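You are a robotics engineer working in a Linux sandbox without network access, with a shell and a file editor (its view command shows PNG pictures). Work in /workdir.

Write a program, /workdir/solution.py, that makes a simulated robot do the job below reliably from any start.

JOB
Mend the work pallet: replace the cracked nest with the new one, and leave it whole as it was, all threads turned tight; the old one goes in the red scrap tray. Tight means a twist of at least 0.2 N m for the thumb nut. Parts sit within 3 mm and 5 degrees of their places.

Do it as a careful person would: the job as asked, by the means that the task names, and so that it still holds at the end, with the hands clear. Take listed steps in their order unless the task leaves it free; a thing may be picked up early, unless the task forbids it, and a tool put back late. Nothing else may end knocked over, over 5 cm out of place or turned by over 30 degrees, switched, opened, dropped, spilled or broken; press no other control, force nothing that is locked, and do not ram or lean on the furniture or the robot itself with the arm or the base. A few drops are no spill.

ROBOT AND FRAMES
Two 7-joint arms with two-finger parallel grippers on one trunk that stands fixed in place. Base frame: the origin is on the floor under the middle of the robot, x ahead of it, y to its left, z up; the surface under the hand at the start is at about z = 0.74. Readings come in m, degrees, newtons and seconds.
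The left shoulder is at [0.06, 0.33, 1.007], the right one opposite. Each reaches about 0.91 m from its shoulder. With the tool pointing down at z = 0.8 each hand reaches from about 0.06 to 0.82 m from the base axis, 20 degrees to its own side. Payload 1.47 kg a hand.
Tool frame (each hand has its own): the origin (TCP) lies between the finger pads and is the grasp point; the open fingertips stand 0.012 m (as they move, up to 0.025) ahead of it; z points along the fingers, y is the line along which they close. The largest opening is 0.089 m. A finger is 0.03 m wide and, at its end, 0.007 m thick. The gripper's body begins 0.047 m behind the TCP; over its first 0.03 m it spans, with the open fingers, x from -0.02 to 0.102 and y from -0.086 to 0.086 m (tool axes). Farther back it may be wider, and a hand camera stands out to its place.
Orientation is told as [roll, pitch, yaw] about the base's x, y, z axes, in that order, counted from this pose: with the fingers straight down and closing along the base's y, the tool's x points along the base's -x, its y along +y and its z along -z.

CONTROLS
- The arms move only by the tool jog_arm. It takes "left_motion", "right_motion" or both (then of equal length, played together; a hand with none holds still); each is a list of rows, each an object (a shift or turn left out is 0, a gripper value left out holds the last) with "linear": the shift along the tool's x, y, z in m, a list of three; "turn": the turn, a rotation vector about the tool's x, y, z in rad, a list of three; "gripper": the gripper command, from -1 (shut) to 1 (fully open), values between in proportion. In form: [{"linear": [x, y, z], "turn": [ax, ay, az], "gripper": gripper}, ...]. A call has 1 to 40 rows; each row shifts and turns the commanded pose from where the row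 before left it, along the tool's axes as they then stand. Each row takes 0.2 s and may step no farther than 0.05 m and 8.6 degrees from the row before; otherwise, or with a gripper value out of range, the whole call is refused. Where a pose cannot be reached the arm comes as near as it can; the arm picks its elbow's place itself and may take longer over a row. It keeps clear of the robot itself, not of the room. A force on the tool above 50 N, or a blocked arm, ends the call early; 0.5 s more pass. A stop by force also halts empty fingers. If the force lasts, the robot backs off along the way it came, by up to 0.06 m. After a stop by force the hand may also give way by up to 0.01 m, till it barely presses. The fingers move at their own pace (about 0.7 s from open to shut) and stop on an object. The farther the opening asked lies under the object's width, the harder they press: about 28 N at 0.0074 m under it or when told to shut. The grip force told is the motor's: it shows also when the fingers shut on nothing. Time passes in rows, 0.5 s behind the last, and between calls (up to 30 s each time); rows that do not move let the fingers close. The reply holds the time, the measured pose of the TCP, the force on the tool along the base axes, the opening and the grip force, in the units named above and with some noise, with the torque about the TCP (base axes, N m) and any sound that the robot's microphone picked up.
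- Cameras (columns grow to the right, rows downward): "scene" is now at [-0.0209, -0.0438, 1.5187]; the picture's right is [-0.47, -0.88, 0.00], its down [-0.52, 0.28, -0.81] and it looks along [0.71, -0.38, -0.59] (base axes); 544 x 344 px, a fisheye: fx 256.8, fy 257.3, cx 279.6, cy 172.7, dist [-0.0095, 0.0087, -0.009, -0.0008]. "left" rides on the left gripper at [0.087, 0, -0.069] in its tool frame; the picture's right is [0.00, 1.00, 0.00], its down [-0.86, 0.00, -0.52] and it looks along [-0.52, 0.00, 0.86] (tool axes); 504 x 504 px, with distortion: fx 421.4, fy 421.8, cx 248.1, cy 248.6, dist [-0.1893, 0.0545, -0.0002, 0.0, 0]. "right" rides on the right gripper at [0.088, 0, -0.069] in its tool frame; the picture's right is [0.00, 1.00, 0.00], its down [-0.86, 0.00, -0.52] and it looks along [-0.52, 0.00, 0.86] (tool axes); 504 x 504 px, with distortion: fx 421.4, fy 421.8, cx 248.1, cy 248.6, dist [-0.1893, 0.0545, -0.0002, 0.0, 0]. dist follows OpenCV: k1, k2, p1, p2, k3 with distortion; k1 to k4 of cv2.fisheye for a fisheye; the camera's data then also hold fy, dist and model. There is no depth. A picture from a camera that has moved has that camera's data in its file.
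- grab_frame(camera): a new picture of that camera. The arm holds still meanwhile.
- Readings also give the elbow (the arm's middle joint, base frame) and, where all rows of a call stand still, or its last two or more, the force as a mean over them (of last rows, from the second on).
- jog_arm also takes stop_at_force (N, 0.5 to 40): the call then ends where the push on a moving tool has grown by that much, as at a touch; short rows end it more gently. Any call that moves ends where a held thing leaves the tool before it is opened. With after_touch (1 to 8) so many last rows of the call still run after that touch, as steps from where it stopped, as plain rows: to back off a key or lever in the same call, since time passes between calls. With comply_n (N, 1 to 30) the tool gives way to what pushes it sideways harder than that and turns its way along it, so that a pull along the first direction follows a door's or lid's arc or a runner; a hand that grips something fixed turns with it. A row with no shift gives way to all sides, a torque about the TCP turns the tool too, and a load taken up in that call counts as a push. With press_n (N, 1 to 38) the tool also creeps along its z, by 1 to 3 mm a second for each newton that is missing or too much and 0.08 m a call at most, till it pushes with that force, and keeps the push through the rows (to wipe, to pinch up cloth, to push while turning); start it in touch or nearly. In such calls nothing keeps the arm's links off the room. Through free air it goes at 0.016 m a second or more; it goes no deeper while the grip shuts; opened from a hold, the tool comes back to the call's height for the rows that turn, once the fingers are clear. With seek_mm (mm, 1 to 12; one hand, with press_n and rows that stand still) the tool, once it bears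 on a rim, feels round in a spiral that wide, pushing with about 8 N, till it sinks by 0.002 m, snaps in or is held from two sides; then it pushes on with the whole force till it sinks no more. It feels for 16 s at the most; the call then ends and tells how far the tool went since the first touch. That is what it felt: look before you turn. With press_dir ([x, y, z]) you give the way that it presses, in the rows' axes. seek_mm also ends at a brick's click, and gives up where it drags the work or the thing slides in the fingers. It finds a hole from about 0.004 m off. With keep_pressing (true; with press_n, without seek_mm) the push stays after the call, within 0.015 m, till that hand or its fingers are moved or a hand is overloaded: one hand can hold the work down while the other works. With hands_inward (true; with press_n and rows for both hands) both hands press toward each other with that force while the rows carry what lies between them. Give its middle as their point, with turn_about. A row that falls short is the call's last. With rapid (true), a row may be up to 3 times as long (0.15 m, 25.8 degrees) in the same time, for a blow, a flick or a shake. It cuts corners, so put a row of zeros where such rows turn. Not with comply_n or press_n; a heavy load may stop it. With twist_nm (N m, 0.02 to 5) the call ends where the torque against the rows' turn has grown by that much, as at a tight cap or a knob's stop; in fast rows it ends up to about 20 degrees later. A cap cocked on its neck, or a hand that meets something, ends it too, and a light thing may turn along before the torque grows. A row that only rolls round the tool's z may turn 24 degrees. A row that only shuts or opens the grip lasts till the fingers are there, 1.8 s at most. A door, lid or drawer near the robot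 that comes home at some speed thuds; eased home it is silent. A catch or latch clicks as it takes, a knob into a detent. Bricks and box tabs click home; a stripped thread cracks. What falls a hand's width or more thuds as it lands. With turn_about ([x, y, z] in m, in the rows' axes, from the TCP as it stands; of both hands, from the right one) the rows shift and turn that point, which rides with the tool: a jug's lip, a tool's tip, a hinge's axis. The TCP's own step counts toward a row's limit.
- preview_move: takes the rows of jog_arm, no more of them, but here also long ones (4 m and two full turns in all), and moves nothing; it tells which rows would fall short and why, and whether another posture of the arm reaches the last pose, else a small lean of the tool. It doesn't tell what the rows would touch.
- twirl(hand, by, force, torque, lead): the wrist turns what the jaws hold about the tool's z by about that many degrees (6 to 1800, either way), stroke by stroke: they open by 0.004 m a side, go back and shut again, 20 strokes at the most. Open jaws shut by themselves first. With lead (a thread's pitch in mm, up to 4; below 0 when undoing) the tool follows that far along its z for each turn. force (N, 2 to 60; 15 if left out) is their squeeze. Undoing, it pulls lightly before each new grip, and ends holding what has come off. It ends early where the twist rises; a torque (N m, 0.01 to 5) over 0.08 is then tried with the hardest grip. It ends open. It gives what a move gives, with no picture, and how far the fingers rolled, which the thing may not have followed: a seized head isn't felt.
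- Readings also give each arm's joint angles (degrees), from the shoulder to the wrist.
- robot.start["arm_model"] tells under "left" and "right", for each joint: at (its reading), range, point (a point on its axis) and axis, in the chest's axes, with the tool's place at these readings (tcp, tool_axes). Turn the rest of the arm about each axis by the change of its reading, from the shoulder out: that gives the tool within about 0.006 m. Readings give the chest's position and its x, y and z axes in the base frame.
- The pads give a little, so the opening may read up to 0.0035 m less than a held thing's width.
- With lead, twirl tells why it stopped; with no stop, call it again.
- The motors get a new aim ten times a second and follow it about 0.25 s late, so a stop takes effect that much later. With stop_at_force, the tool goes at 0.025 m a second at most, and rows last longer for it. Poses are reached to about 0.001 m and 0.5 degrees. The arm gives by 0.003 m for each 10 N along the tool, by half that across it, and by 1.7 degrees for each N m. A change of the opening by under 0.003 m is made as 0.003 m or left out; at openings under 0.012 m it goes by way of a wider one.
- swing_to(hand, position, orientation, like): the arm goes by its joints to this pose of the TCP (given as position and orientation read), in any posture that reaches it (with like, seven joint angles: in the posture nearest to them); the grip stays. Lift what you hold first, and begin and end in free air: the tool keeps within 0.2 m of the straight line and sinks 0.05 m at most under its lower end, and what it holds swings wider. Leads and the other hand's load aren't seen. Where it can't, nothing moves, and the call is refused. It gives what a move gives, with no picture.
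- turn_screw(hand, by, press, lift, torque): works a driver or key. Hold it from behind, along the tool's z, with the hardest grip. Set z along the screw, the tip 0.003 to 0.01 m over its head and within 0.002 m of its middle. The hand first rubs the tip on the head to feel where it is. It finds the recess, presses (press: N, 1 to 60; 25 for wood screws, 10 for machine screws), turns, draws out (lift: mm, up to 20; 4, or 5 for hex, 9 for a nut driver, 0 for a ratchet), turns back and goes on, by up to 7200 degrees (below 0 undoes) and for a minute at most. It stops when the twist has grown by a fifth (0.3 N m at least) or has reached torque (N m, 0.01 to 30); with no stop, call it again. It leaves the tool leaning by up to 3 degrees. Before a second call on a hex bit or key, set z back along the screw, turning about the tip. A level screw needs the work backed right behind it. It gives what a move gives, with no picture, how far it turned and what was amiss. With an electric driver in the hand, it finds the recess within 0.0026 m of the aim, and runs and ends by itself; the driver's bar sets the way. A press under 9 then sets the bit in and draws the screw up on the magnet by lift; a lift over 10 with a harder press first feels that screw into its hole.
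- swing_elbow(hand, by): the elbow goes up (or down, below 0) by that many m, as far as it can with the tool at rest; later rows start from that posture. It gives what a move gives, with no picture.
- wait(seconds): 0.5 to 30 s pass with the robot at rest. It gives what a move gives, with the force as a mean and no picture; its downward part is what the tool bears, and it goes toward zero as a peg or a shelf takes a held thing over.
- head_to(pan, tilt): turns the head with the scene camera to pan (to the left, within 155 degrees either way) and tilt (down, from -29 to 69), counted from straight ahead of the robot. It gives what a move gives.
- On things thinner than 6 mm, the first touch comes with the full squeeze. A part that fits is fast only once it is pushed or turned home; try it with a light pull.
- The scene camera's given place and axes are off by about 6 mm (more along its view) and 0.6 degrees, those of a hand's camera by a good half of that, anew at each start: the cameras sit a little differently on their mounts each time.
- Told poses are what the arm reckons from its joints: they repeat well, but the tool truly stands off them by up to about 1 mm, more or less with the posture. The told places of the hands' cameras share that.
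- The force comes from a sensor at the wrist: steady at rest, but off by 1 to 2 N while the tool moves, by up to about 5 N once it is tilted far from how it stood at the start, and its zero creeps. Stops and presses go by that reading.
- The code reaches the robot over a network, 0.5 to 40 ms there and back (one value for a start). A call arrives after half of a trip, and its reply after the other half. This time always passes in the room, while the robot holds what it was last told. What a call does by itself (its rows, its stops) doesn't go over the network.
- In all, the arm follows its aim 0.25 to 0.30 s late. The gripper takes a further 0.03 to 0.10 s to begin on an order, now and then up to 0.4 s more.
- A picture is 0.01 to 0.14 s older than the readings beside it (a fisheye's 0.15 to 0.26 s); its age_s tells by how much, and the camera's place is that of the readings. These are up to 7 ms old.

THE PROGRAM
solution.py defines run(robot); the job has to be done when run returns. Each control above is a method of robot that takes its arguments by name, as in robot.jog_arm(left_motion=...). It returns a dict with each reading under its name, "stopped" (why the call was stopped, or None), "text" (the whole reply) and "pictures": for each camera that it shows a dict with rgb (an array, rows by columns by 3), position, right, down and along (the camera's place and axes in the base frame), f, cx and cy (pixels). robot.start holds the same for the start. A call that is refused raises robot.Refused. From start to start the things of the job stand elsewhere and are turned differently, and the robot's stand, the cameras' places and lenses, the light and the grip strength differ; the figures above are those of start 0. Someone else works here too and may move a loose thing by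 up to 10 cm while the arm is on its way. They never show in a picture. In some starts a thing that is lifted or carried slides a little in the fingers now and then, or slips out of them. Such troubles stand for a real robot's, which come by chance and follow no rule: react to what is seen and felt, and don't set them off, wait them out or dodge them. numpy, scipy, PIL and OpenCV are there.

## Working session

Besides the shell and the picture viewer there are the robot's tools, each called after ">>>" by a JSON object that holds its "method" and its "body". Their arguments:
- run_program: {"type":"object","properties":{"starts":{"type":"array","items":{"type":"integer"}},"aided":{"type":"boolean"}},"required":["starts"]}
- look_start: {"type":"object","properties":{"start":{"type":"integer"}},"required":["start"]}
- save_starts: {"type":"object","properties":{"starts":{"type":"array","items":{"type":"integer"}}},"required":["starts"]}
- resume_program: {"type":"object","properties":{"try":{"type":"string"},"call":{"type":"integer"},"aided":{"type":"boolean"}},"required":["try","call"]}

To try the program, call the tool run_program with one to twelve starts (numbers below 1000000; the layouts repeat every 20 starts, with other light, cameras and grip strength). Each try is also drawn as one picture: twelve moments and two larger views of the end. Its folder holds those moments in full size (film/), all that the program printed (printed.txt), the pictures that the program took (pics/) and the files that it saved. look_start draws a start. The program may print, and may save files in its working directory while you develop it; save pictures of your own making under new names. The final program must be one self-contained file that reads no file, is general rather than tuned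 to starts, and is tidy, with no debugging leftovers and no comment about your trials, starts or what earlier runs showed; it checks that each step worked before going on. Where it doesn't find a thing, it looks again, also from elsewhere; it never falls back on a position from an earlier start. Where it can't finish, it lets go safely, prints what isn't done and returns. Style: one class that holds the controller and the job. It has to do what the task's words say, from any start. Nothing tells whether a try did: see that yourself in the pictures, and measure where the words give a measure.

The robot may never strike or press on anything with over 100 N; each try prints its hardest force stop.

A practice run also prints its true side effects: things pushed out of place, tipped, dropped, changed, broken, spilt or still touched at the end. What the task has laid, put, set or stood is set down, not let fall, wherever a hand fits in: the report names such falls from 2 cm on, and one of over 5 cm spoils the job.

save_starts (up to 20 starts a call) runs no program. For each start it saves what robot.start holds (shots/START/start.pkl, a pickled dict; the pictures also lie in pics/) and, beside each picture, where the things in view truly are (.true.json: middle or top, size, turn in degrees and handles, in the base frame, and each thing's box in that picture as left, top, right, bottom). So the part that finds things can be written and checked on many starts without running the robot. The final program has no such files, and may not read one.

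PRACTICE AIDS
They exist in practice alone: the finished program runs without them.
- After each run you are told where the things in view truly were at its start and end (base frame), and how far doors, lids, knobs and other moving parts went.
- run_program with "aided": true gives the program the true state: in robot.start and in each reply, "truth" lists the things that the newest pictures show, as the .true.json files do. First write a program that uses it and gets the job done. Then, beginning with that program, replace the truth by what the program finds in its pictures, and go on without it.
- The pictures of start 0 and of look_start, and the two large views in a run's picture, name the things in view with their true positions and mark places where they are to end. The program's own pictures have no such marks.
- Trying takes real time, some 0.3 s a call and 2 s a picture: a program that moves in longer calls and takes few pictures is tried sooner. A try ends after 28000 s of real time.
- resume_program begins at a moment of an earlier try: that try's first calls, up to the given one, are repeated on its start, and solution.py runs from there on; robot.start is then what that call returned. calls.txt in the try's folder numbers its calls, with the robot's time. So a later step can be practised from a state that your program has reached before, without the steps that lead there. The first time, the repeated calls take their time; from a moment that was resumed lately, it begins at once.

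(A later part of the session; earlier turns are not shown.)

View /workdir/pics/m.png

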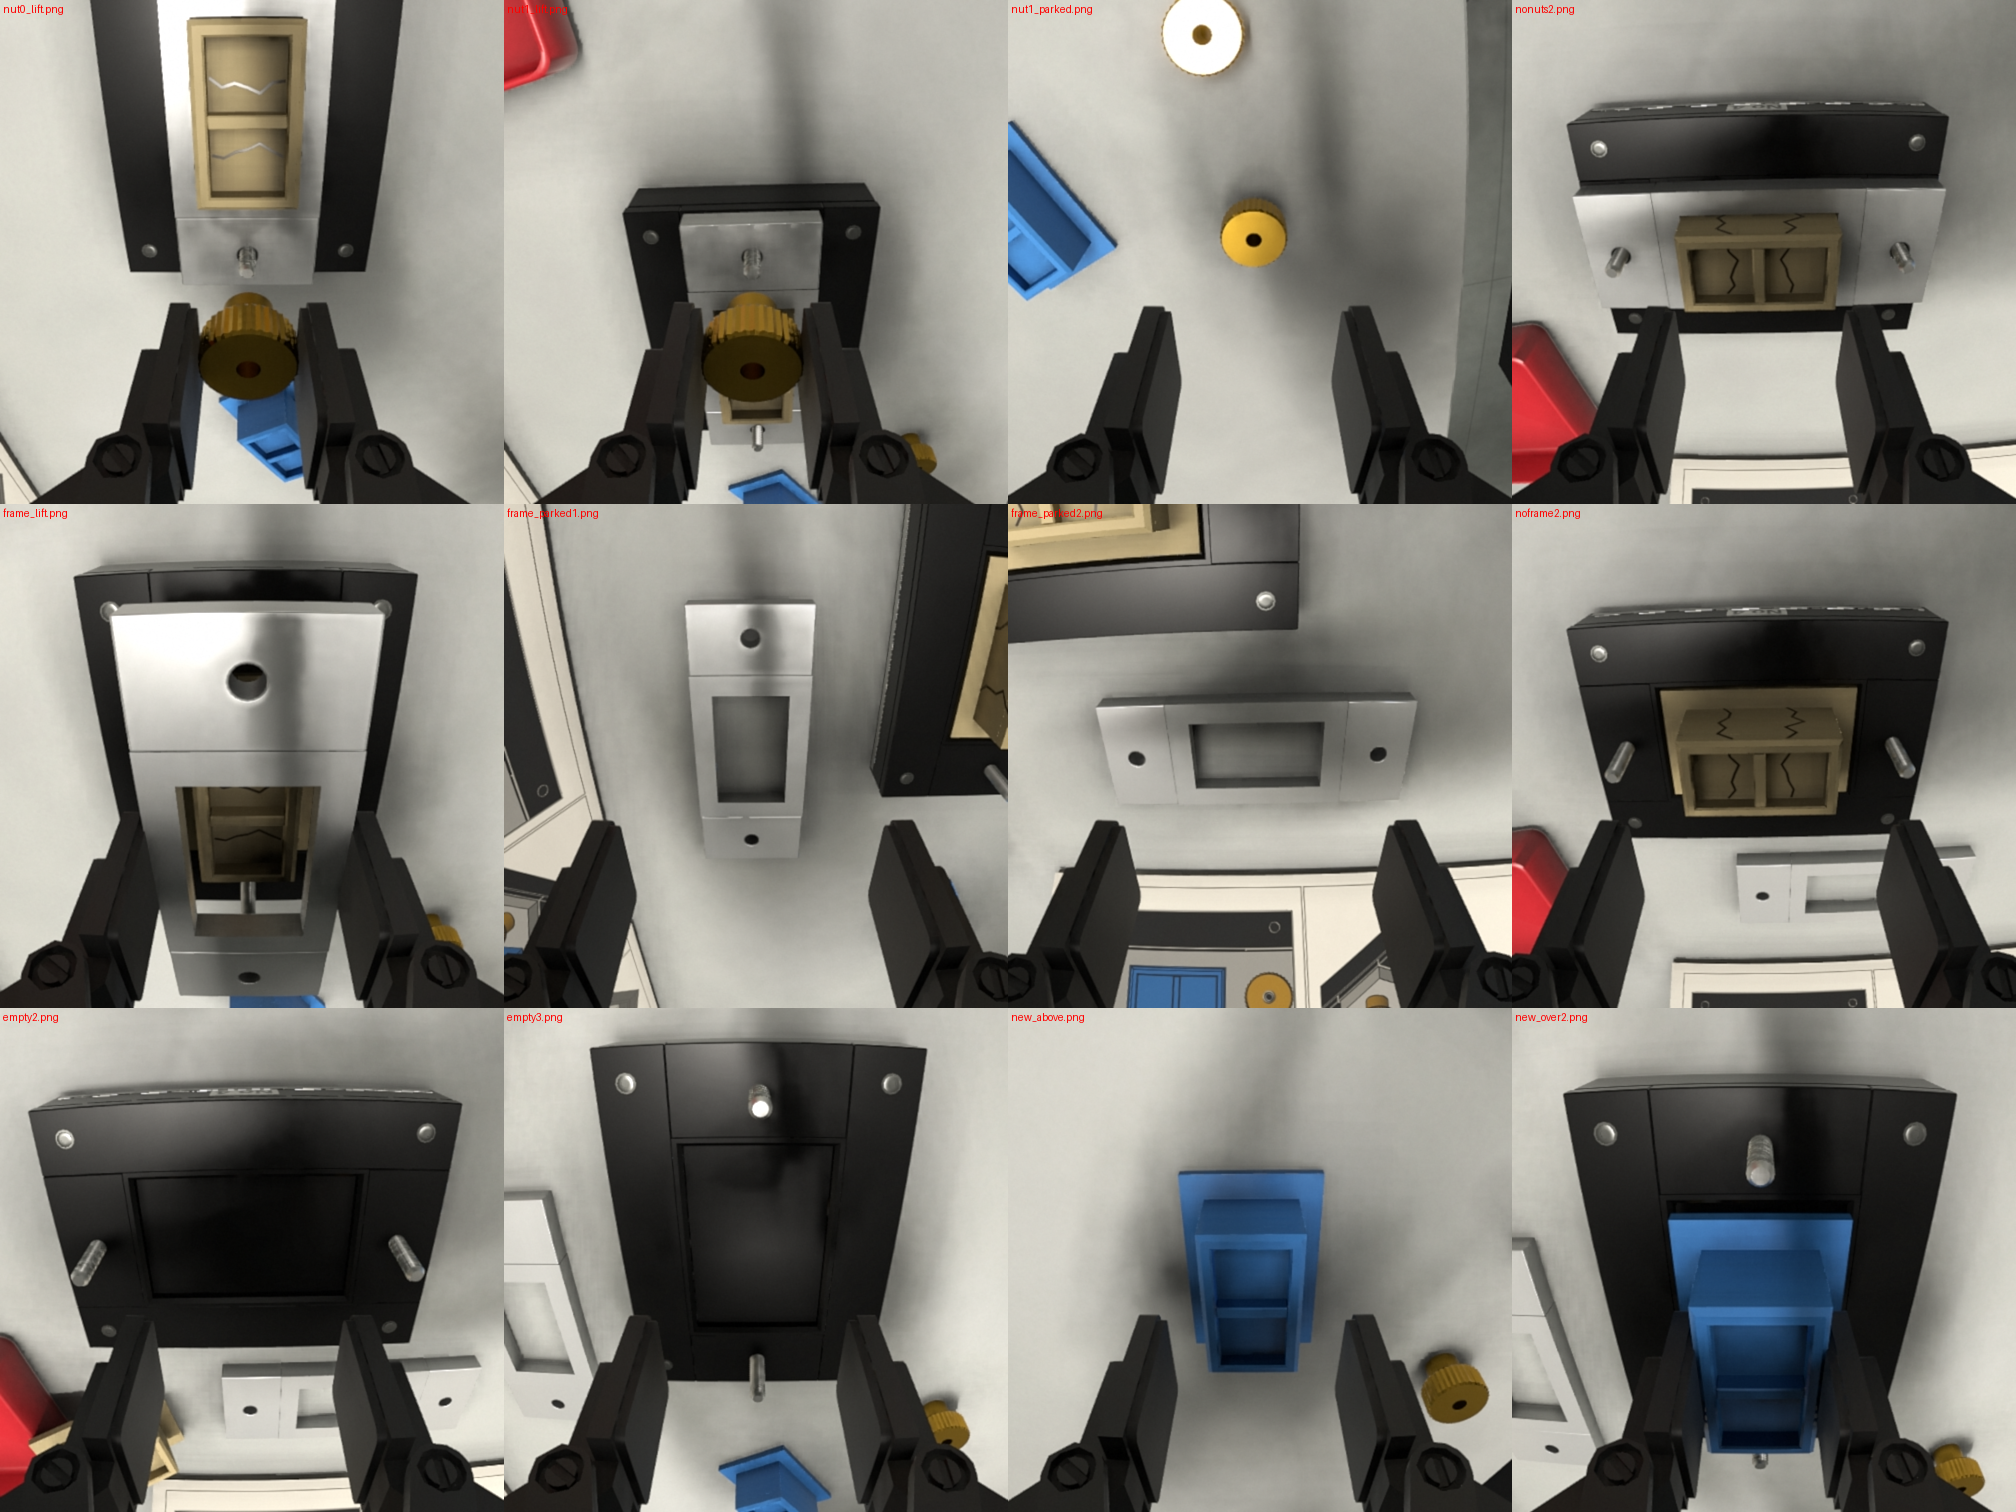

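```bash
cd /workdir && cat > dev/meas.py <<'E'
import numpy as np, cv2, pickle, sys
from scipy.spatial.transform import Rotation as Rot
def proj(p,P):
    c=(P-p['position'])@np.array([p['right'],p['down'],p['along']]).T
    x,y=c[...,0]/c[...,2],c[...,1]/c[...,2]; k1,k2,p1,p2,k3=p['dist']; r=x*x+y*y; g=1+k1*r+k2*r*r+k3*r**3
    return np.stack([(x*g+2*p1*x*y+p2*(r+2*x*x))*p['f']+p['cx'],(y*g+p1*(r+2*y*y)+2*p2*x*y)*p['fy']+p['cy']],-1)
def rect(name,c,yaw,z,hx=80,hy=58,s=6):
    p=pickle.load(open(name+'.pkl','rb'))['pictures']['left']
    u,v=np.meshgrid(np.arange(-hx*s,hx*s)/s/1000,np.arange(-hy*s,hy*s)/s/1000); a=np.radians(yaw)
    P=np.stack([c[0]+u*np.cos(a)-v*np.sin(a),c[1]+u*np.sin(a)+v*np.cos(a),u*0+z],-1)
    m=proj(p,P).astype(np.float32); im=cv2.remap(p['rgb'],m[...,0],m[...,1],cv2.INTER_CUBIC)[...,::-1]
    im=(255*(im/255.)**0.7).astype(np.uint8)
    for x in range(-70,71,10):
        for y in range(-50,51,10): cv2.drawMarker(im,((x+hx)*s,(y+hy)*s),(0,0,255),cv2.MARKER_CROSS,7)
    return im
d='runs/010_start13/'
a=rect(d+'empty2',(0.412,0.028),-101,0.765); b=rect(d+'frame_parked2',(0.53,0.06),-101,0.75)
c=rect(d+'new_look',(0.434,0.225),109,0.771); e=rect(d+'noframe2',(0.412,0.028),-101,0.765)
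cv2.imwrite('pics/m.png',np.vstack([np.hstack([a,b]),np.hstack([c,e])]))
E
python3 dev/meas.py
```

```text
(no output)
```

View /workdir/pics/m.png

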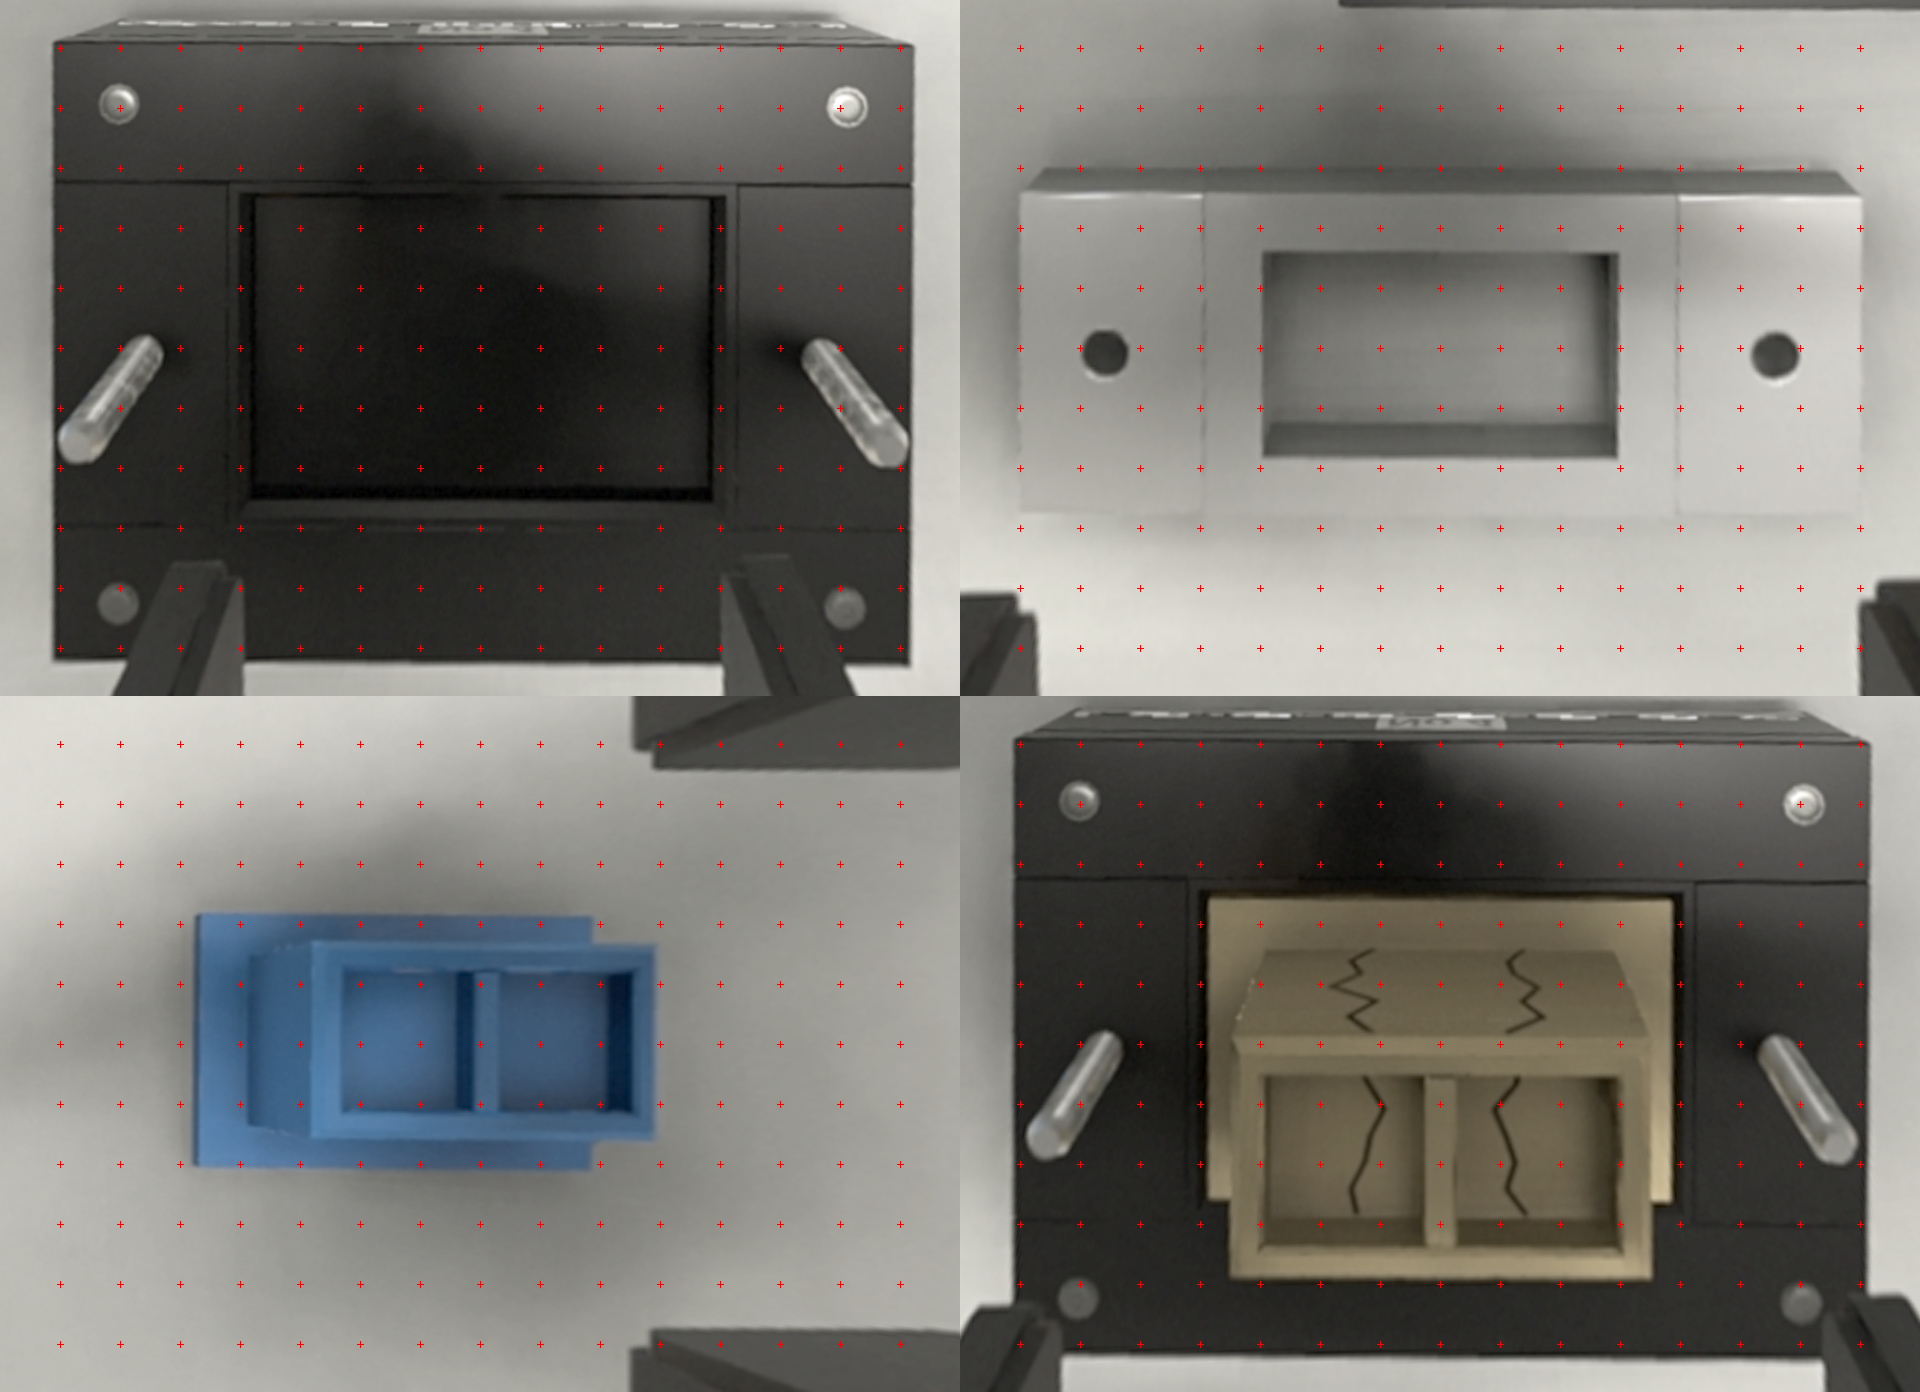

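```bash
cd /workdir && cat > dev/p0_head.py <<'E'
"""Mend the work pallet: swap the cracked nest for the new one and clamp it down again."""
import cv2
import numpy as np
from scipy import ndimage
from scipy.spatial.transform import Rotation

MM = 0.001
UP = np.array([0.0, 0.0, 1.0])
FINGERS_DOWN = np.diag([-1.0, 1.0, -1.0])

# Drawings of the parts in mm, origin in the middle of the foot, x along the long side.
#   boxes: half length, half width, from z, to z      drums: x, radius, from z, to z
#   rects: half length, half width, z                 rings: x, y, radius, z
NEST = dict(boxes=[(37, 24, 0, 5), (28, 16, 5, 29.5), (26.6, 14.6, 29, 31)],
            rects=[(24, 12, 31), (2, 12, 31)])
DRAWINGS = {
    "pallet": dict(boxes=[(69, 50, 0, 25)], drums=[(-54, 3, 25, 47), (54, 3, 25, 47)],
                   rings=[(x, y, 3.1, 25.3) for x in (-58, 58) for y in (-40, 40)]),
    "frame": dict(boxes=[(68, 26, 0, 10)], rects=[(28.8, 16.8, 10)],
                  rings=[(-54, 0, 3.8, 10), (54, 0, 3.8, 10)]),
    "nut": dict(drums=[(0, 7, 0, 12), (0, 14, 12, 24)], rings=[(0, 0, 3.3, 24)]),
    "new nest": NEST,
    "old nest": NEST,
    "tray": dict(boxes=[(75, 60, 0, 30)], rects=[(71, 56, 30)]),
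}

# How far the fingertips stand ahead of the TCP at an opening, in mm.
TIP_REACH = ([0, 28, 36, 52, 70, 89], [24.1, 25.0, 24.7, 22.6, 18.6, 12.2])


class PalletMender:
    """Controller (geometry, vision, motion) and the job itself."""

E
cat > dev/p1_geom.py <<'E'
    # ---------------------------------------------------------------- geometry

    @staticmethod
    def pose(position=(0, 0, 0), rotation=None):
        matrix = np.eye(4)
        matrix[:3, 3] = position
        if rotation is not None:
            matrix[:3, :3] = rotation
        return matrix

    @staticmethod
    def spin(degrees, axis="z"):
        return Rotation.from_euler(axis, degrees, degrees=True).as_matrix()

    @staticmethod
    def apply(pose, points):
        return np.asarray(points) @ pose[:3, :3].T + pose[:3, 3]

    @staticmethod
    def local(pose, points):
        return (np.asarray(points) - pose[:3, 3]) @ pose[:3, :3]

    @staticmethod
    def heading(vector):
        return float(np.degrees(np.arctan2(vector[1], vector[0])))

    @staticmethod
    def wrap(angle, about=0.0, period=180.0):
        return (angle - about + period / 2) % period - period / 2 + about

    @staticmethod
    def lean(pose):
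        return float(np.degrees(np.arccos(np.clip(pose[2, 2], -1, 1))))

    def nudged(self, pose, step, axes):
        """The pose shifted by step[:3] and turned by step[3:] about the frame `axes`."""
        change = self.pose(step[:3], Rotation.from_rotvec(step[3:]).as_matrix())
        return axes @ change @ np.linalg.inv(axes) @ pose

    @staticmethod
    def build(boxes=(), drums=(), rects=(), rings=()):
        """Turn a drawing into solids and into points with tangents along its edges."""
        solids = [(False, (0, 0, (lo + hi) / 2), (x, y, (hi - lo) / 2)) for x, y, lo, hi in boxes]
        solids += [(True, (x, 0, (lo + hi) / 2), (r, r, (hi - lo) / 2)) for x, r, lo, hi in drums]
        signs = [(1, 1), (-1, 1), (-1, -1), (1, -1)]
        samples = []

        def line(a, b, drawn):
            a, b = np.array(a, float), np.array(b, float)
            length = np.linalg.norm(b - a)
            for part in np.linspace(1.5, length - 1.5, int(length // 2)) if length > 4 else ():
                samples.append([*(a + (b - a) * part / length), *((b - a) / length), drawn])

        def rect(x, y, z, drawn):
            for (a, b), (c, d) in zip(signs, signs[1:] + signs[:1]):
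                line((a * x, b * y, z), (c * x, d * y, z), drawn)

        def ring(x, y, radius, z, drawn):
            for angle in np.linspace(0, 2 * np.pi, 4 * max(4, int(radius)), endpoint=False):
                c, s = np.cos(angle), np.sin(angle)
                samples.append([x + radius * c, y + radius * s, z, -s, c, 0, drawn])

        for x, y, lo, hi in boxes:
            rect(x, y, lo, False)
            rect(x, y, hi, False)
            for a, b in signs:
                line((a * x, b * y, lo), (a * x, b * y, hi), False)
        for x, radius, lo, hi in drums:
            ring(x, 0, radius, lo, False)
            ring(x, 0, radius, hi, False)
        for item in rects:
            rect(*item, True)
        for item in rings:
            ring(*item, True)
        samples = np.array(samples)
        return dict(solids=[(drum, np.array(c) * MM, np.array(h) * MM) for drum, c, h in solids],
                    points=samples[:, :3] * MM, tangents=samples[:, 3:6], drawn=samples[:, 6] > 0,
                    height=samples[:, 2].max() * MM)

    @staticmethod
    def corners(solid):
        drum, centre, half = solid
        angles = np.radians(np.arange(0, 360, 10) if drum else np.arange(45, 360, 90))
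        rim = np.stack([np.cos(angles), np.sin(angles)], 1) * (1 if drum else np.sqrt(2))
        return centre + half * np.vstack([np.c_[rim, np.full(len(rim), z)] for z in (-1, 1)])

    def hidden(self, eye, points, bodies):
        """Which points lie behind or in one of the bodies (solids, pose), seen from the eye."""
        result = np.zeros(len(points), bool)
        for solids, pose in bodies:
            origin = self.local(pose, eye)
            rays = self.local(pose, points) - origin + 1e-12
            for drum, centre, half in solids:
                start, inner = origin - centre, half - 0.25 * MM
                a, b = (-inner - start) / rays, (inner - start) / rays
                enter, leave = np.minimum(a, b).max(1), np.maximum(a, b).min(1)
                if drum:
                    square = (rays[:, :2] ** 2).sum(1)
                    middle = -(rays[:, :2] @ start[:2]) / square
                    root = middle ** 2 - (start[:2] @ start[:2] - inner[0] ** 2) / square
                    root = np.sqrt(np.maximum(root, 0))
                    enter, leave = np.maximum(enter, middle - root), np.minimum(leave, middle + root)
                result |= (enter < leave) & (enter < 1) & (leave > 0)
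        return result

    @staticmethod
    def tip(width):
        return float(np.interp(width / MM, *TIP_REACH)) * MM

    def finger_solids(self, width):
        """Boxes in the tool frame that cover the two fingers."""
        solids = []
        for wide, inner, outer, front, back in ((16, -0.7, 8.5, -1, 60), (16, 5, 17, 17, 60),
                                                (20, 2, 45, 36, 70)):
            for side in (-1, 1):
                centre = (0, side * (width / MM + inner + outer) / 2,
                          self.tip(width) / MM - (front + back) / 2)
                half = (wide, (outer - inner) / 2, (back - front) / 2)
                solids.append((False, np.array(centre) * MM, np.array(half) * MM))
        return solids

E
cat > dev/p2_fit.py <<'E'
    # ------------------------------------------------- cameras and model fitting

    def eye(self, view):
        return view["told"] @ self.mount_error[view["camera"]]

    def project(self, view, points, eye=None):
        seen = self.local(self.eye(view) if eye is None else eye, points)
        depth = np.maximum(seen[..., 2], 1e-4)
        x, y, k = seen[..., 0] / depth, seen[..., 1] / depth, view["dist"]
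        r2 = x * x + y * y
        if view["model"] == "fisheye":
            angle = np.arctan(np.sqrt(r2))
            gain = angle * np.polyval([*k[::-1], 1], angle ** 2) / np.sqrt(r2 + 1e-12)
            u, v = x * gain, y * gain
        else:
            r2 = np.minimum(r2, 1.5)
            gain = np.polyval([k[4], k[1], k[0], 1], r2)
            u = x * gain + 2 * k[2] * x * y + k[3] * (r2 + 2 * x * x)
            v = y * gain + 2 * k[3] * x * y + k[2] * (r2 + 2 * y * y)
        return np.stack([u * view["f"] + view["cx"], v * view["fy"] + view["cy"]], -1)

    def on_plane(self, view, pixels, height):
        """Where the rays through the pixels meet a level plane."""
        matrix = np.array([[view["f"], 0, view["cx"]], [0, view["fy"], view["cy"]], [0, 0, 1]])
        lens = cv2.fisheye if view["model"] == "fisheye" else cv2
        flat = lens.undistortPoints(np.array(pixels, float).reshape(-1, 1, 2), matrix,
                                    np.array(view["dist"], float)).reshape(-1, 2)
        eye = self.eye(view)
        rays = np.c_[flat, np.ones(len(flat))] @ eye[:3, :3].T
        return eye[:3, 3] + rays * (height - eye[2, 3]) / np.minimum(rays[:, 2:], -1e-3)

    def silhouette(self, view, bodies):
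        mask = np.zeros(view["rgb"].shape[:2], np.uint8)
        for solids, pose in bodies:
            for solid in solids:
                pixels = self.project(view, self.apply(pose, self.corners(solid)))
                hull = cv2.convexHull(np.round(np.clip(pixels, -3e3, 3e3) * 8).astype(np.int32))
                cv2.fillConvexPoly(mask, hull, 1, shift=3)
        return mask > 0

    @staticmethod
    def sample(image, pixels):
        grid = np.ascontiguousarray(pixels, np.float32)
        flat = grid.ndim == 2
        values = cv2.remap(np.asarray(image, np.float32), grid[None] if flat else grid, None,
                           cv2.INTER_LINEAR, borderMode=cv2.BORDER_REPLICATE)
        return values[0] if flat else values

    @staticmethod
    def inside(view, pixels, margin=3):
        size = np.array(view["rgb"].shape[1::-1])
        return ((pixels > margin) & (pixels < size - 1 - margin)).all(-1)

    def visible_edges(self, view, kind, pose, blockers):
        """A part's edge points that the view shows: local points, pixels, normals, outline flags."""
        shape, eye = self.shapes[kind], self.eye(view)[:3, 3]
        points, tangents, drawn = shape["points"], shape["tangents"], shape["drawn"]
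        for drum, centre, half in shape["solids"]:
            if drum:
                toward = self.local(pose, eye) - centre
                spread = np.arccos(min(1.0, half[0] / (np.hypot(*toward[:2]) + 1e-9)))
                limb = [centre + half * (np.cos(angle), np.sin(angle), z)
                        for angle in np.arctan2(toward[1], toward[0]) + np.array([spread, -spread])
                        for z in np.linspace(-0.8, 0.8, 5)]
                points = np.vstack([points, limb])
                tangents = np.vstack([tangents, [UP] * len(limb)])
                drawn = np.r_[drawn, np.zeros(len(limb), bool)]
        world = self.apply(pose, points)
        pixels = self.project(view, world)
        along = self.project(view, self.apply(pose, points + tangents * 1e-4)) - pixels
        normals = along[:, ::-1] * (1, -1) / (np.linalg.norm(along, axis=1, keepdims=True) + 1e-12)
        body = (shape["solids"], pose)
        keep = self.inside(view, pixels) & ~self.hidden(eye, world, [body, *blockers, *view["fingers"]])
        mask = self.silhouette(view, [body])
        ahead, behind = (self.sample(mask, pixels + side * normals) > 0.5 for side in (1.8, -1.8))
        normals[ahead & ~behind] *= -1
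        outline = ahead != behind
        deep = self.sample(cv2.erode(mask.astype(np.uint8), np.ones((7, 7))), pixels) > 0.5
        keep &= outline | (deep & (drawn | (kind != "pallet")))
        return points[keep], pixels[keep], normals[keep], outline[keep]

    def match_edges(self, view, kind, pose, blockers, reach):
        """For each visible edge point the nearest strong picture edge within reach pixels."""
        points, pixels, normals, outline = self.visible_edges(view, kind, pose, blockers)
        if not len(points):
            return points, pixels, normals, np.zeros(0)
        offsets = np.arange(-reach - 1.5, reach + 1.6, 0.5)
        lines = pixels[:, None] + offsets[None, :, None] * normals[:, None]
        sideways = (normals[:, ::-1] * (1, -1))[:, None]
        profile = np.mean([self.sample(view["smooth"], lines + side * sideways)
                           for side in (-1.5, 0, 1.5)], 0)
        change = profile[:, 2:] - profile[:, :-2]
        slope = np.sqrt((change ** 2).mean(2))
        if kind == "pallet":
            slope[outline[:, None] & (change.sum(2) < 0)] = 0
        left, middle, right = slope[:, :-2], slope[:, 1:-1], slope[:, 2:]
        offsets = offsets[2:-2]
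        merit = middle * (middle >= left) * (middle > right) * np.exp(-(offsets / reach) ** 2)
        rows, best = np.arange(len(points)), merit.argmax(1)
        a, b, c = left[rows, best], middle[rows, best], right[rows, best]
        shift = offsets[best] + 0.25 * np.clip((a - c) / np.minimum(a - 2 * b + c, -1e-6), -1, 1)
        weights = np.clip((b - view["grain"]) / 5, 0, 1) * (merit[rows, best] > 0)
        return points, pixels + shift[:, None] * normals, normals, weights

    def fit(self, views, kind, pose, freedom, blockers=(), axes=None, reaches=(10, 6, 3, 2),
            calibrate=False):
        """Lay a part's drawing on the edges in the views; gives its pose and the share that match.

        freedom is the expected spread of the pose (three m, three rad) about the frame `axes`.
        With calibrate, the error of the camera's mount is solved for as well.
        """
        axes = self.pose(pose[:3, 3]) if axes is None else axes
        camera = views[0]["camera"]
        mount = self.mount_error[camera]
        spread = np.r_[freedom, np.array([5 * MM] * 3 + [0.008] * 3) * calibrate]
        free = np.flatnonzero(spread)
        values, support = np.zeros(len(free)), 0.0

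        def unpack(scaled):
            step = np.zeros(12)
            step[free] = scaled * spread[free]
            return self.nudged(pose, step[:6], axes), self.nudged(mount, step[6:], mount)

        def misses(scaled, matches):
            body, error = unpack(scaled)
            return np.concatenate([
                ((self.project(view, self.apply(body, points), view["told"] @ error) - found)
                 * normals).sum(1) for view, (points, found, normals, _) in zip(views, matches)])

        for reach in reaches:
            matches = [self.match_edges(view, kind, unpack(values)[0], blockers, reach)
                       for view in views]
            trust = np.concatenate([match[3] for match in matches])
            if len(trust) < 20:
                return pose, 0.0
            base = misses(values, matches)
            jacobian = np.stack([(misses(values + 1e-3 * unit, matches) - base) / 1e-3
                                 for unit in np.eye(len(free))], 1)
            step, miss = np.zeros(len(free)), base
            for scale in np.geomspace(reach, reach / 5, 8):
                weighted = jacobian.T * trust / (1 + (miss / scale) ** 2)
                step = -np.linalg.solve(weighted @ jacobian + np.eye(len(free)),
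                                        weighted @ base + values)
                miss = base + jacobian @ step
            values = values + step
            self.mount_error[camera] = unpack(values)[1]
            support = float(np.mean((np.abs(miss) < 1.2) & (trust > 0)))
        return unpack(values)[0], support

E
cat > dev/t1.py <<'E'
import pickle,time,sys
src=''.join(open(f'dev/{f}.py').read() for f in('p0_head','p1_geom','p2_fit'))
exec(src)
m=PalletMender(); m.shapes={k:m.build(**d) for k,d in DRAWINGS.items()}; m.mount_error={c:np.eye(4) for c in('left','right','scene')}
s=pickle.load(open('shots/13/start.pkl','rb'))
def told(p): return m.pose(p['position'],Rotation.from_matrix(np.array([p['right'],p['down'],p['along']]).T).as_matrix())
T=m.pose(s['left_position'],Rotation.from_euler('xyz',s['left_orientation'],degrees=True).as_matrix()@FINGERS_DOWN)
mount=np.linalg.inv(T)@told(s['pictures']['left'])
def load(n,w=0.089,d='runs/010_start13/'):
    p=pickle.load(open(d+n+'.pkl','rb'))['pictures']['left']
    v=dict(p,camera='left',told=told(p)); v['tool']=v['told']@np.linalg.inv(mount); v['fingers']=[(m.finger_solids(w),v['tool'])]
    v['smooth']=cv2.GaussianBlur(p['rgb'].astype(np.float32),(0,0),0.6); v['grain']=1.0
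    return v
def draw(v,items,S=2):
    im=cv2.resize(v['rgb'][...,::-1],None,fx=S,fy=S,interpolation=cv2.INTER_CUBIC); im=(255*(im/255.)**0.75).astype(np.uint8)
    f=m.silhouette(v,v['fingers']).astype(np.uint8)
    cv2.drawContours(im,cv2.findContours(cv2.resize(f,None,fx=S,fy=S),cv2.RETR_LIST,cv2.CHAIN_APPROX_NONE)[0],-1,(255,0,255),1)
    for kind,pose,bl in items:
        pts,found,n,w=m.match_edges(v,kind,pose,bl,2); px=m.project(v,m.apply(pose,pts))
        for a,b,ww in zip(px,found,w):
            ok=np.linalg.norm(a-b)<1.2 and ww>0
            cv2.circle(im,tuple(np.round(((a+.5)*S-.5)*4).astype(int)),4,(0,255,0) if ok else (0,0,255),-1,shift=2)
    return im
FLAT=[.01,.01,0,0,0,.1]
views=[load(f'cal{k}') for k in range(6)]
P=m.pose((0.414,0.028,0.74),m.spin(-102))
def on(P,frame=True,nuts=(1,-1),nest=True):
    b=[(m.shapes['nut']['solids'],P@m.pose((.054*s,0,.035))) for s in nuts]
    if frame: b.append((m.shapes['frame']['solids'],P@m.pose((0,0,.025))))
    if nest: b.append((m.shapes['old nest']['solids'],P@m.pose((0,0,.02))))
    return b
def show(P): return np.round(P[:3,3]*1000,2).tolist(),np.round(Rotation.from_matrix(P[:3,:3]).as_euler('xyz',degrees=True),2).tolist()
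t=time.time()
P,sup=m.fit(views,'pallet',P,FLAT,on(P),reaches=(25,16,10,6,3,2,2),calibrate=True)
if __name__=='__main__':
    print(time.time()-t,show(P),sup,show(m.mount_error['left']),show(mount@m.mount_error['left']),show(mount))
    for v in views:
        Q,sup=m.fit([v],'pallet',P,[.01,.01,.01,0,0,.1],on(P)); print(show(Q),sup)
    def items(P): return [('pallet',P,on(P)),('frame',P@m.pose((0,0,.025)),on(P,False)),('old nest',P@m.pose((0,0,.02)),on(P,nest=False))]+[('nut',P@m.pose((.054*s,0,.035)),on(P,nuts=())) for s in (1,-1)]
    cv2.imwrite('pics/m.png',np.hstack([draw(views[k],items(P)) for k in (1,2)]))
E
python3 dev/t1.py
```

```text
0.18811726570129395 ([414.09, 27.98, 740.0], [0.0, 0.0, -102.33]) 0.8790137614678899 ([-0.4, -1.03, 5.09], [-0.08, 0.17, 0.19]) ([84.35, -0.41, -65.31], [-31.13, 0.16, 90.11]) ([86.1, 0.0, -70.2], [-31.05, -0.08, 90.03])
([416.03, 24.37, 735.51], [0.0, 0.0, -102.28]) 0.7880794701986755
([414.05, 28.14, 739.92], [0.0, 0.0, -102.3]) 0.8825757575757576
([414.41, 27.93, 739.69], [0.0, 0.0, -102.25]) 0.7403100775193798
([414.21, 28.33, 739.34], [0.0, 0.0, -102.32]) 1.0
([413.71, 28.01, 739.79], [0.0, 0.0, -102.42]) 0.9028571428571428
([414.19, 27.89, 740.13], [0.0, 0.0, -102.31]) 0.9747292418772563
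```

View /workdir/pics/m.png

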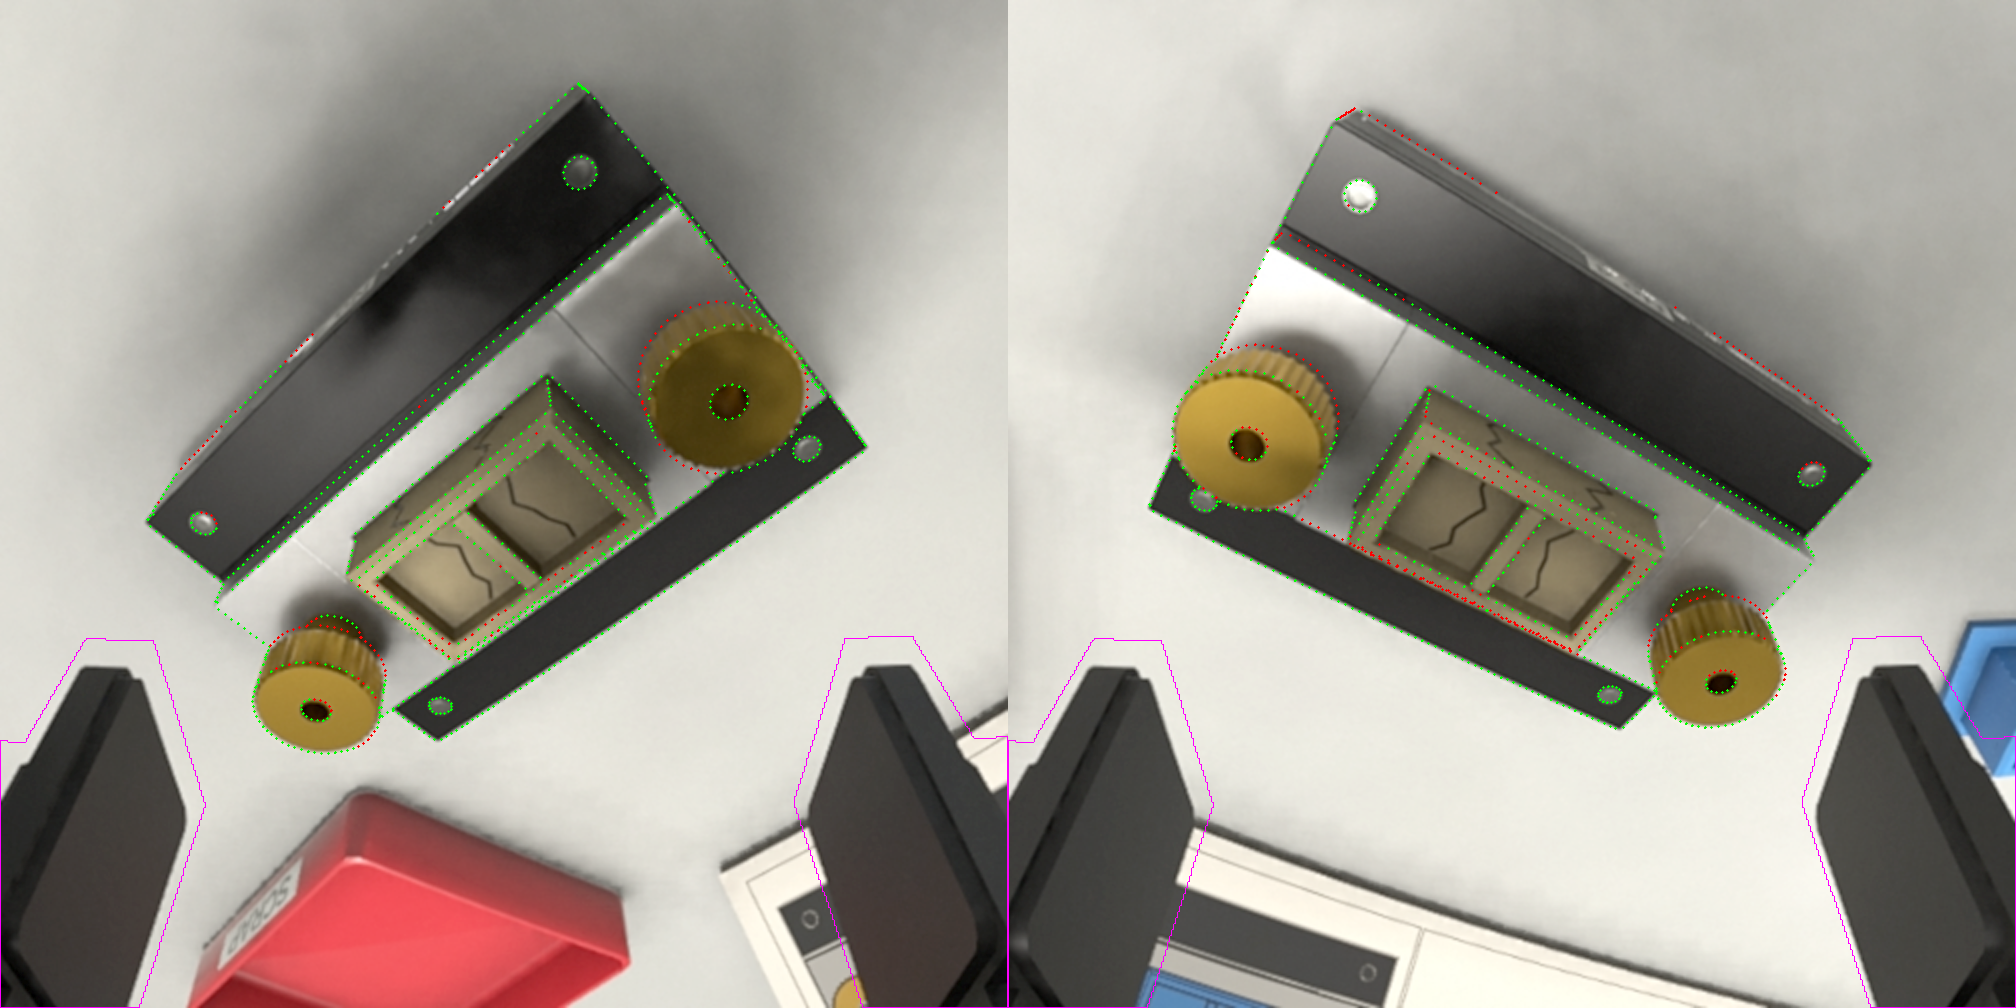

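```bash
cd /workdir && cat > dev/t2.py <<'E'
exec(open('dev/t1.py').read().split("if __name__")[0])
from scipy.optimize import minimize
def cost(v,kind,P,bl):
    pts,found,n,w=m.match_edges(v,kind,P,bl,2); r=((m.project(v,m.apply(P,pts))-found)*n).sum(1)
    return pts,r,w
def opt(kind,mk,x0,cases,sel=None):
    x=np.array(x0,float)
    for it in range(3):
        m.shapes[kind]=m.build(**mk(*x))
        poses=[m.fit([v],kind,P,fr,bl,reaches=(8,4,2,2))[0] for v,P,fr,bl in cases]
        def f(x):
            m.shapes[kind]=m.build(**mk(*x)); c=[]
            for (v,_,_,bl),P in zip(cases,poses):
                pts,r,w=cost(v,kind,P,bl); c.append(-np.mean(w*np.exp(-r*r/0.8)))
            return np.mean(c)
        for i in range(len(x)):
            ds=np.arange(-0.8,0.81,0.1); cs=[f(x+d*np.eye(len(x))[i]) for d in ds]; x[i]+=ds[np.argmin(cs)]
        print(kind,np.round(x,2),f(x))
    for P in poses: print('   ',show(P))
    return poses
P2=m.pose((0.412,0.028,0.74),m.spin(-101))
cases=[(views[k],P,FLAT,on(P)) for k in (1,2,4,5)]+[(load(n,0.05),P2,FLAT,[]) for n in('empty','empty2','empty3')]+[(load('noframe2',.068),P2,FLAT,on(P2,False,()))]
opt('pallet',lambda a,b,x,y,r,z:dict(boxes=[(a,b,0,25)],drums=[(-54,3,25,47),(54,3,25,47)],rings=[(i*x,j*y,r,z) for i in(-1,1) for j in(-1,1)]),[69,50,58,40,3.1,25.3],cases)
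F=m.pose((0.53,0.06,0.74),m.spin(-101))
cases=[(load(n,0.068),F,FLAT,[(m.shapes['pallet']['solids'],P2)]) for n in('frame_parked','frame_parked1','frame_parked2')]+[(load('frame_lift',.052),m.pose((0.411,0.029,0.801),m.spin(-101)),[.01,.01,.01,0,0,.1],[])]
opt('frame',lambda a,b,c,d,x,r:dict(boxes=[(a,b,0,10)],rects=[(c,d,10)],rings=[(-x,0,r,10),(x,0,r,10)]),[68,26,28.8,16.8,54,3.8],cases)
N=m.pose((0.434,0.225,0.74),m.spin(109)); FR=[.01,.01,.01,0,0,.1]
cases=[(load('new_look',.05),N,FLAT,[]),(load('new_above',.048),N,FLAT,[]),(load('new_held',.032),N,FLAT,[]),(load('new_over2',.032),m.pose((0.412,0.028,0.7685),m.spin(79)),FR,[]),(load('noframe2',.068),P2@m.pose((0,0,.02)),FLAT,[]),(load('noframe',.068),P2@m.pose((0,0,.02)),FLAT,[])]
ps=opt('new nest',lambda a,b,h,c,d,e,f,g,i:dict(boxes=[(a,b,0,h),(c,d,h,e)],rects=[(f,g,31),(i,g,31)]),[37,24,5,28,16,29.5,24,12,2],cases)
im1=draw(cases[3][0],[('new nest',ps[3],[])])
cases=[(load('nut0_parked',.045),m.pose((.331,.17,.74)),FLAT,[]),(load('nut1_parked',.045),m.pose((.331,.251,.74)),FLAT,[]),(load('nut0_above',.04),P@m.pose((-.054,0,.035)),FLAT,on(P,nuts=())),(load('nut0_at',.04),P@m.pose((-.054,0,.035)),FLAT,on(P,nuts=())),(load('nut1_at',.04),P@m.pose((.054,0,.035)),FLAT,on(P,nuts=())),
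 (load('nut0_lift',.028),m.pose((.425,.08,.807)),FR,[]),(load('nut1_lift',.028),m.pose((.402,-.025,.807)),FR,[]),(load('nut1_down',.028),m.pose((.33,.25,.747)),FR,[])]
ps=opt('nut',lambda a,h,b,r,t:dict(drums=[(0,a,0,h),(0,b,h,t)],rings=[(0,0,r,24)]),[7,12,13.8,3.3,24],cases)
cv2.imwrite('pics/m.png',np.hstack([im1[200:,200:800],draw(cases[6][0],[('nut',ps[6],[])],4)[-808:,650:1350],draw(views[0],[('pallet',P,on(P))])[100:908,150:850]]))
E
python3 dev/t2.py
```

```text
pallet [69.  49.9 58.3 40.2  3.1 24.5] -0.7702703685017731
pallet [69.  49.9 57.5 39.4  2.3 23.7] -0.7716314046745599
pallet [69.  49.9 56.7 38.6  1.5 22.9] -0.7716314046745598
    ([414.03, 28.18, 740.0], [0.0, 0.0, -102.31])
    ([414.2, 27.91, 740.0], [0.0, 0.0, -102.28])
    ([413.74, 27.97, 740.0], [0.0, 0.0, -102.41])
    ([414.18, 27.91, 740.0], [0.0, 0.0, -102.33])
    ([411.97, 28.08, 740.0], [0.0, 0.0, -100.89])
    ([412.13, 27.84, 740.0], [0.0, 0.0, -100.88])
    ([412.08, 28.07, 740.0], [0.0, 0.0, -100.84])
    ([412.19, 28.15, 740.0], [0.0, 0.0, -100.85])
frame [68.  26.  28.8 16.8 54.   3.9] -0.7604013591313142
frame [68.  26.  28.8 16.8 54.1  3.9] -0.762929055492992
frame [68.  26.  28.8 16.8 54.1  3.9] -0.7618946109878214
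    ([529.79, 61.2, 740.0], [0.0, 0.0, -100.94])
    ([530.1, 60.31, 740.0], [0.0, 0.0, -101.02])
    ([530.12, 60.21, 740.0], [0.0, 0.0, -100.97])
    ([412.27, 29.28, 801.16], [0.0, 0.0, -100.99])
new nest [37.2 24.2  5.  28.  16.1 29.8 23.7 11.4  2. ] -0.6584720580032726
new nest [37.2 24.2  5.  28.1 16.1 29.9 23.7 11.5  2. ] -0.7044080387470428
new nest [37.2 24.2  5.  28.1 16.1 29.9 23.8 11.5  1.9] -0.706345863434159
    ([434.3, 225.21, 740.0], [0.0, 0.0, 109.36])
    ([434.31, 224.8, 740.0], [0.0, 0.0, 109.41])
    ([433.36, 225.34, 740.0], [0.0, 0.0, 108.93])
    ([412.25, 28.38, 768.71], [0.0, 0.0, 78.93])
    ([412.12, 28.25, 760.0], [0.0, 0.0, -100.93])
    ([411.94, 28.35, 760.0], [0.0, 0.0, -101.0])
nut [ 7.4 12.1 13.7  3.2 24. ] -0.48688283735378535
nut [ 7.4 12.3 13.7  3.2 23.9] -0.49866847865119834
nut [ 7.6 12.5 13.6  3.2 23.8] -0.5075632756868886
    ([331.48, 170.79, 740.0], [0.0, 0.0, 0.0])
    ([331.11, 251.94, 740.0], [0.0, 0.0, 0.0])
    ([426.34, 81.37, 775.0], [0.0, 0.0, -102.32])
    ([426.18, 80.27, 775.0], [0.0, 0.0, -102.32])
    ([403.85, -25.82, 775.0], [0.0, 0.0, -102.33])
    ([426.12, 80.77, 807.78], [0.0, 0.0, 0.0])
    ([402.52, -25.77, 808.49], [0.0, 0.0, -0.0])
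    ([331.12, 250.51, 747.79], [0.0, 0.0, -0.0])
```

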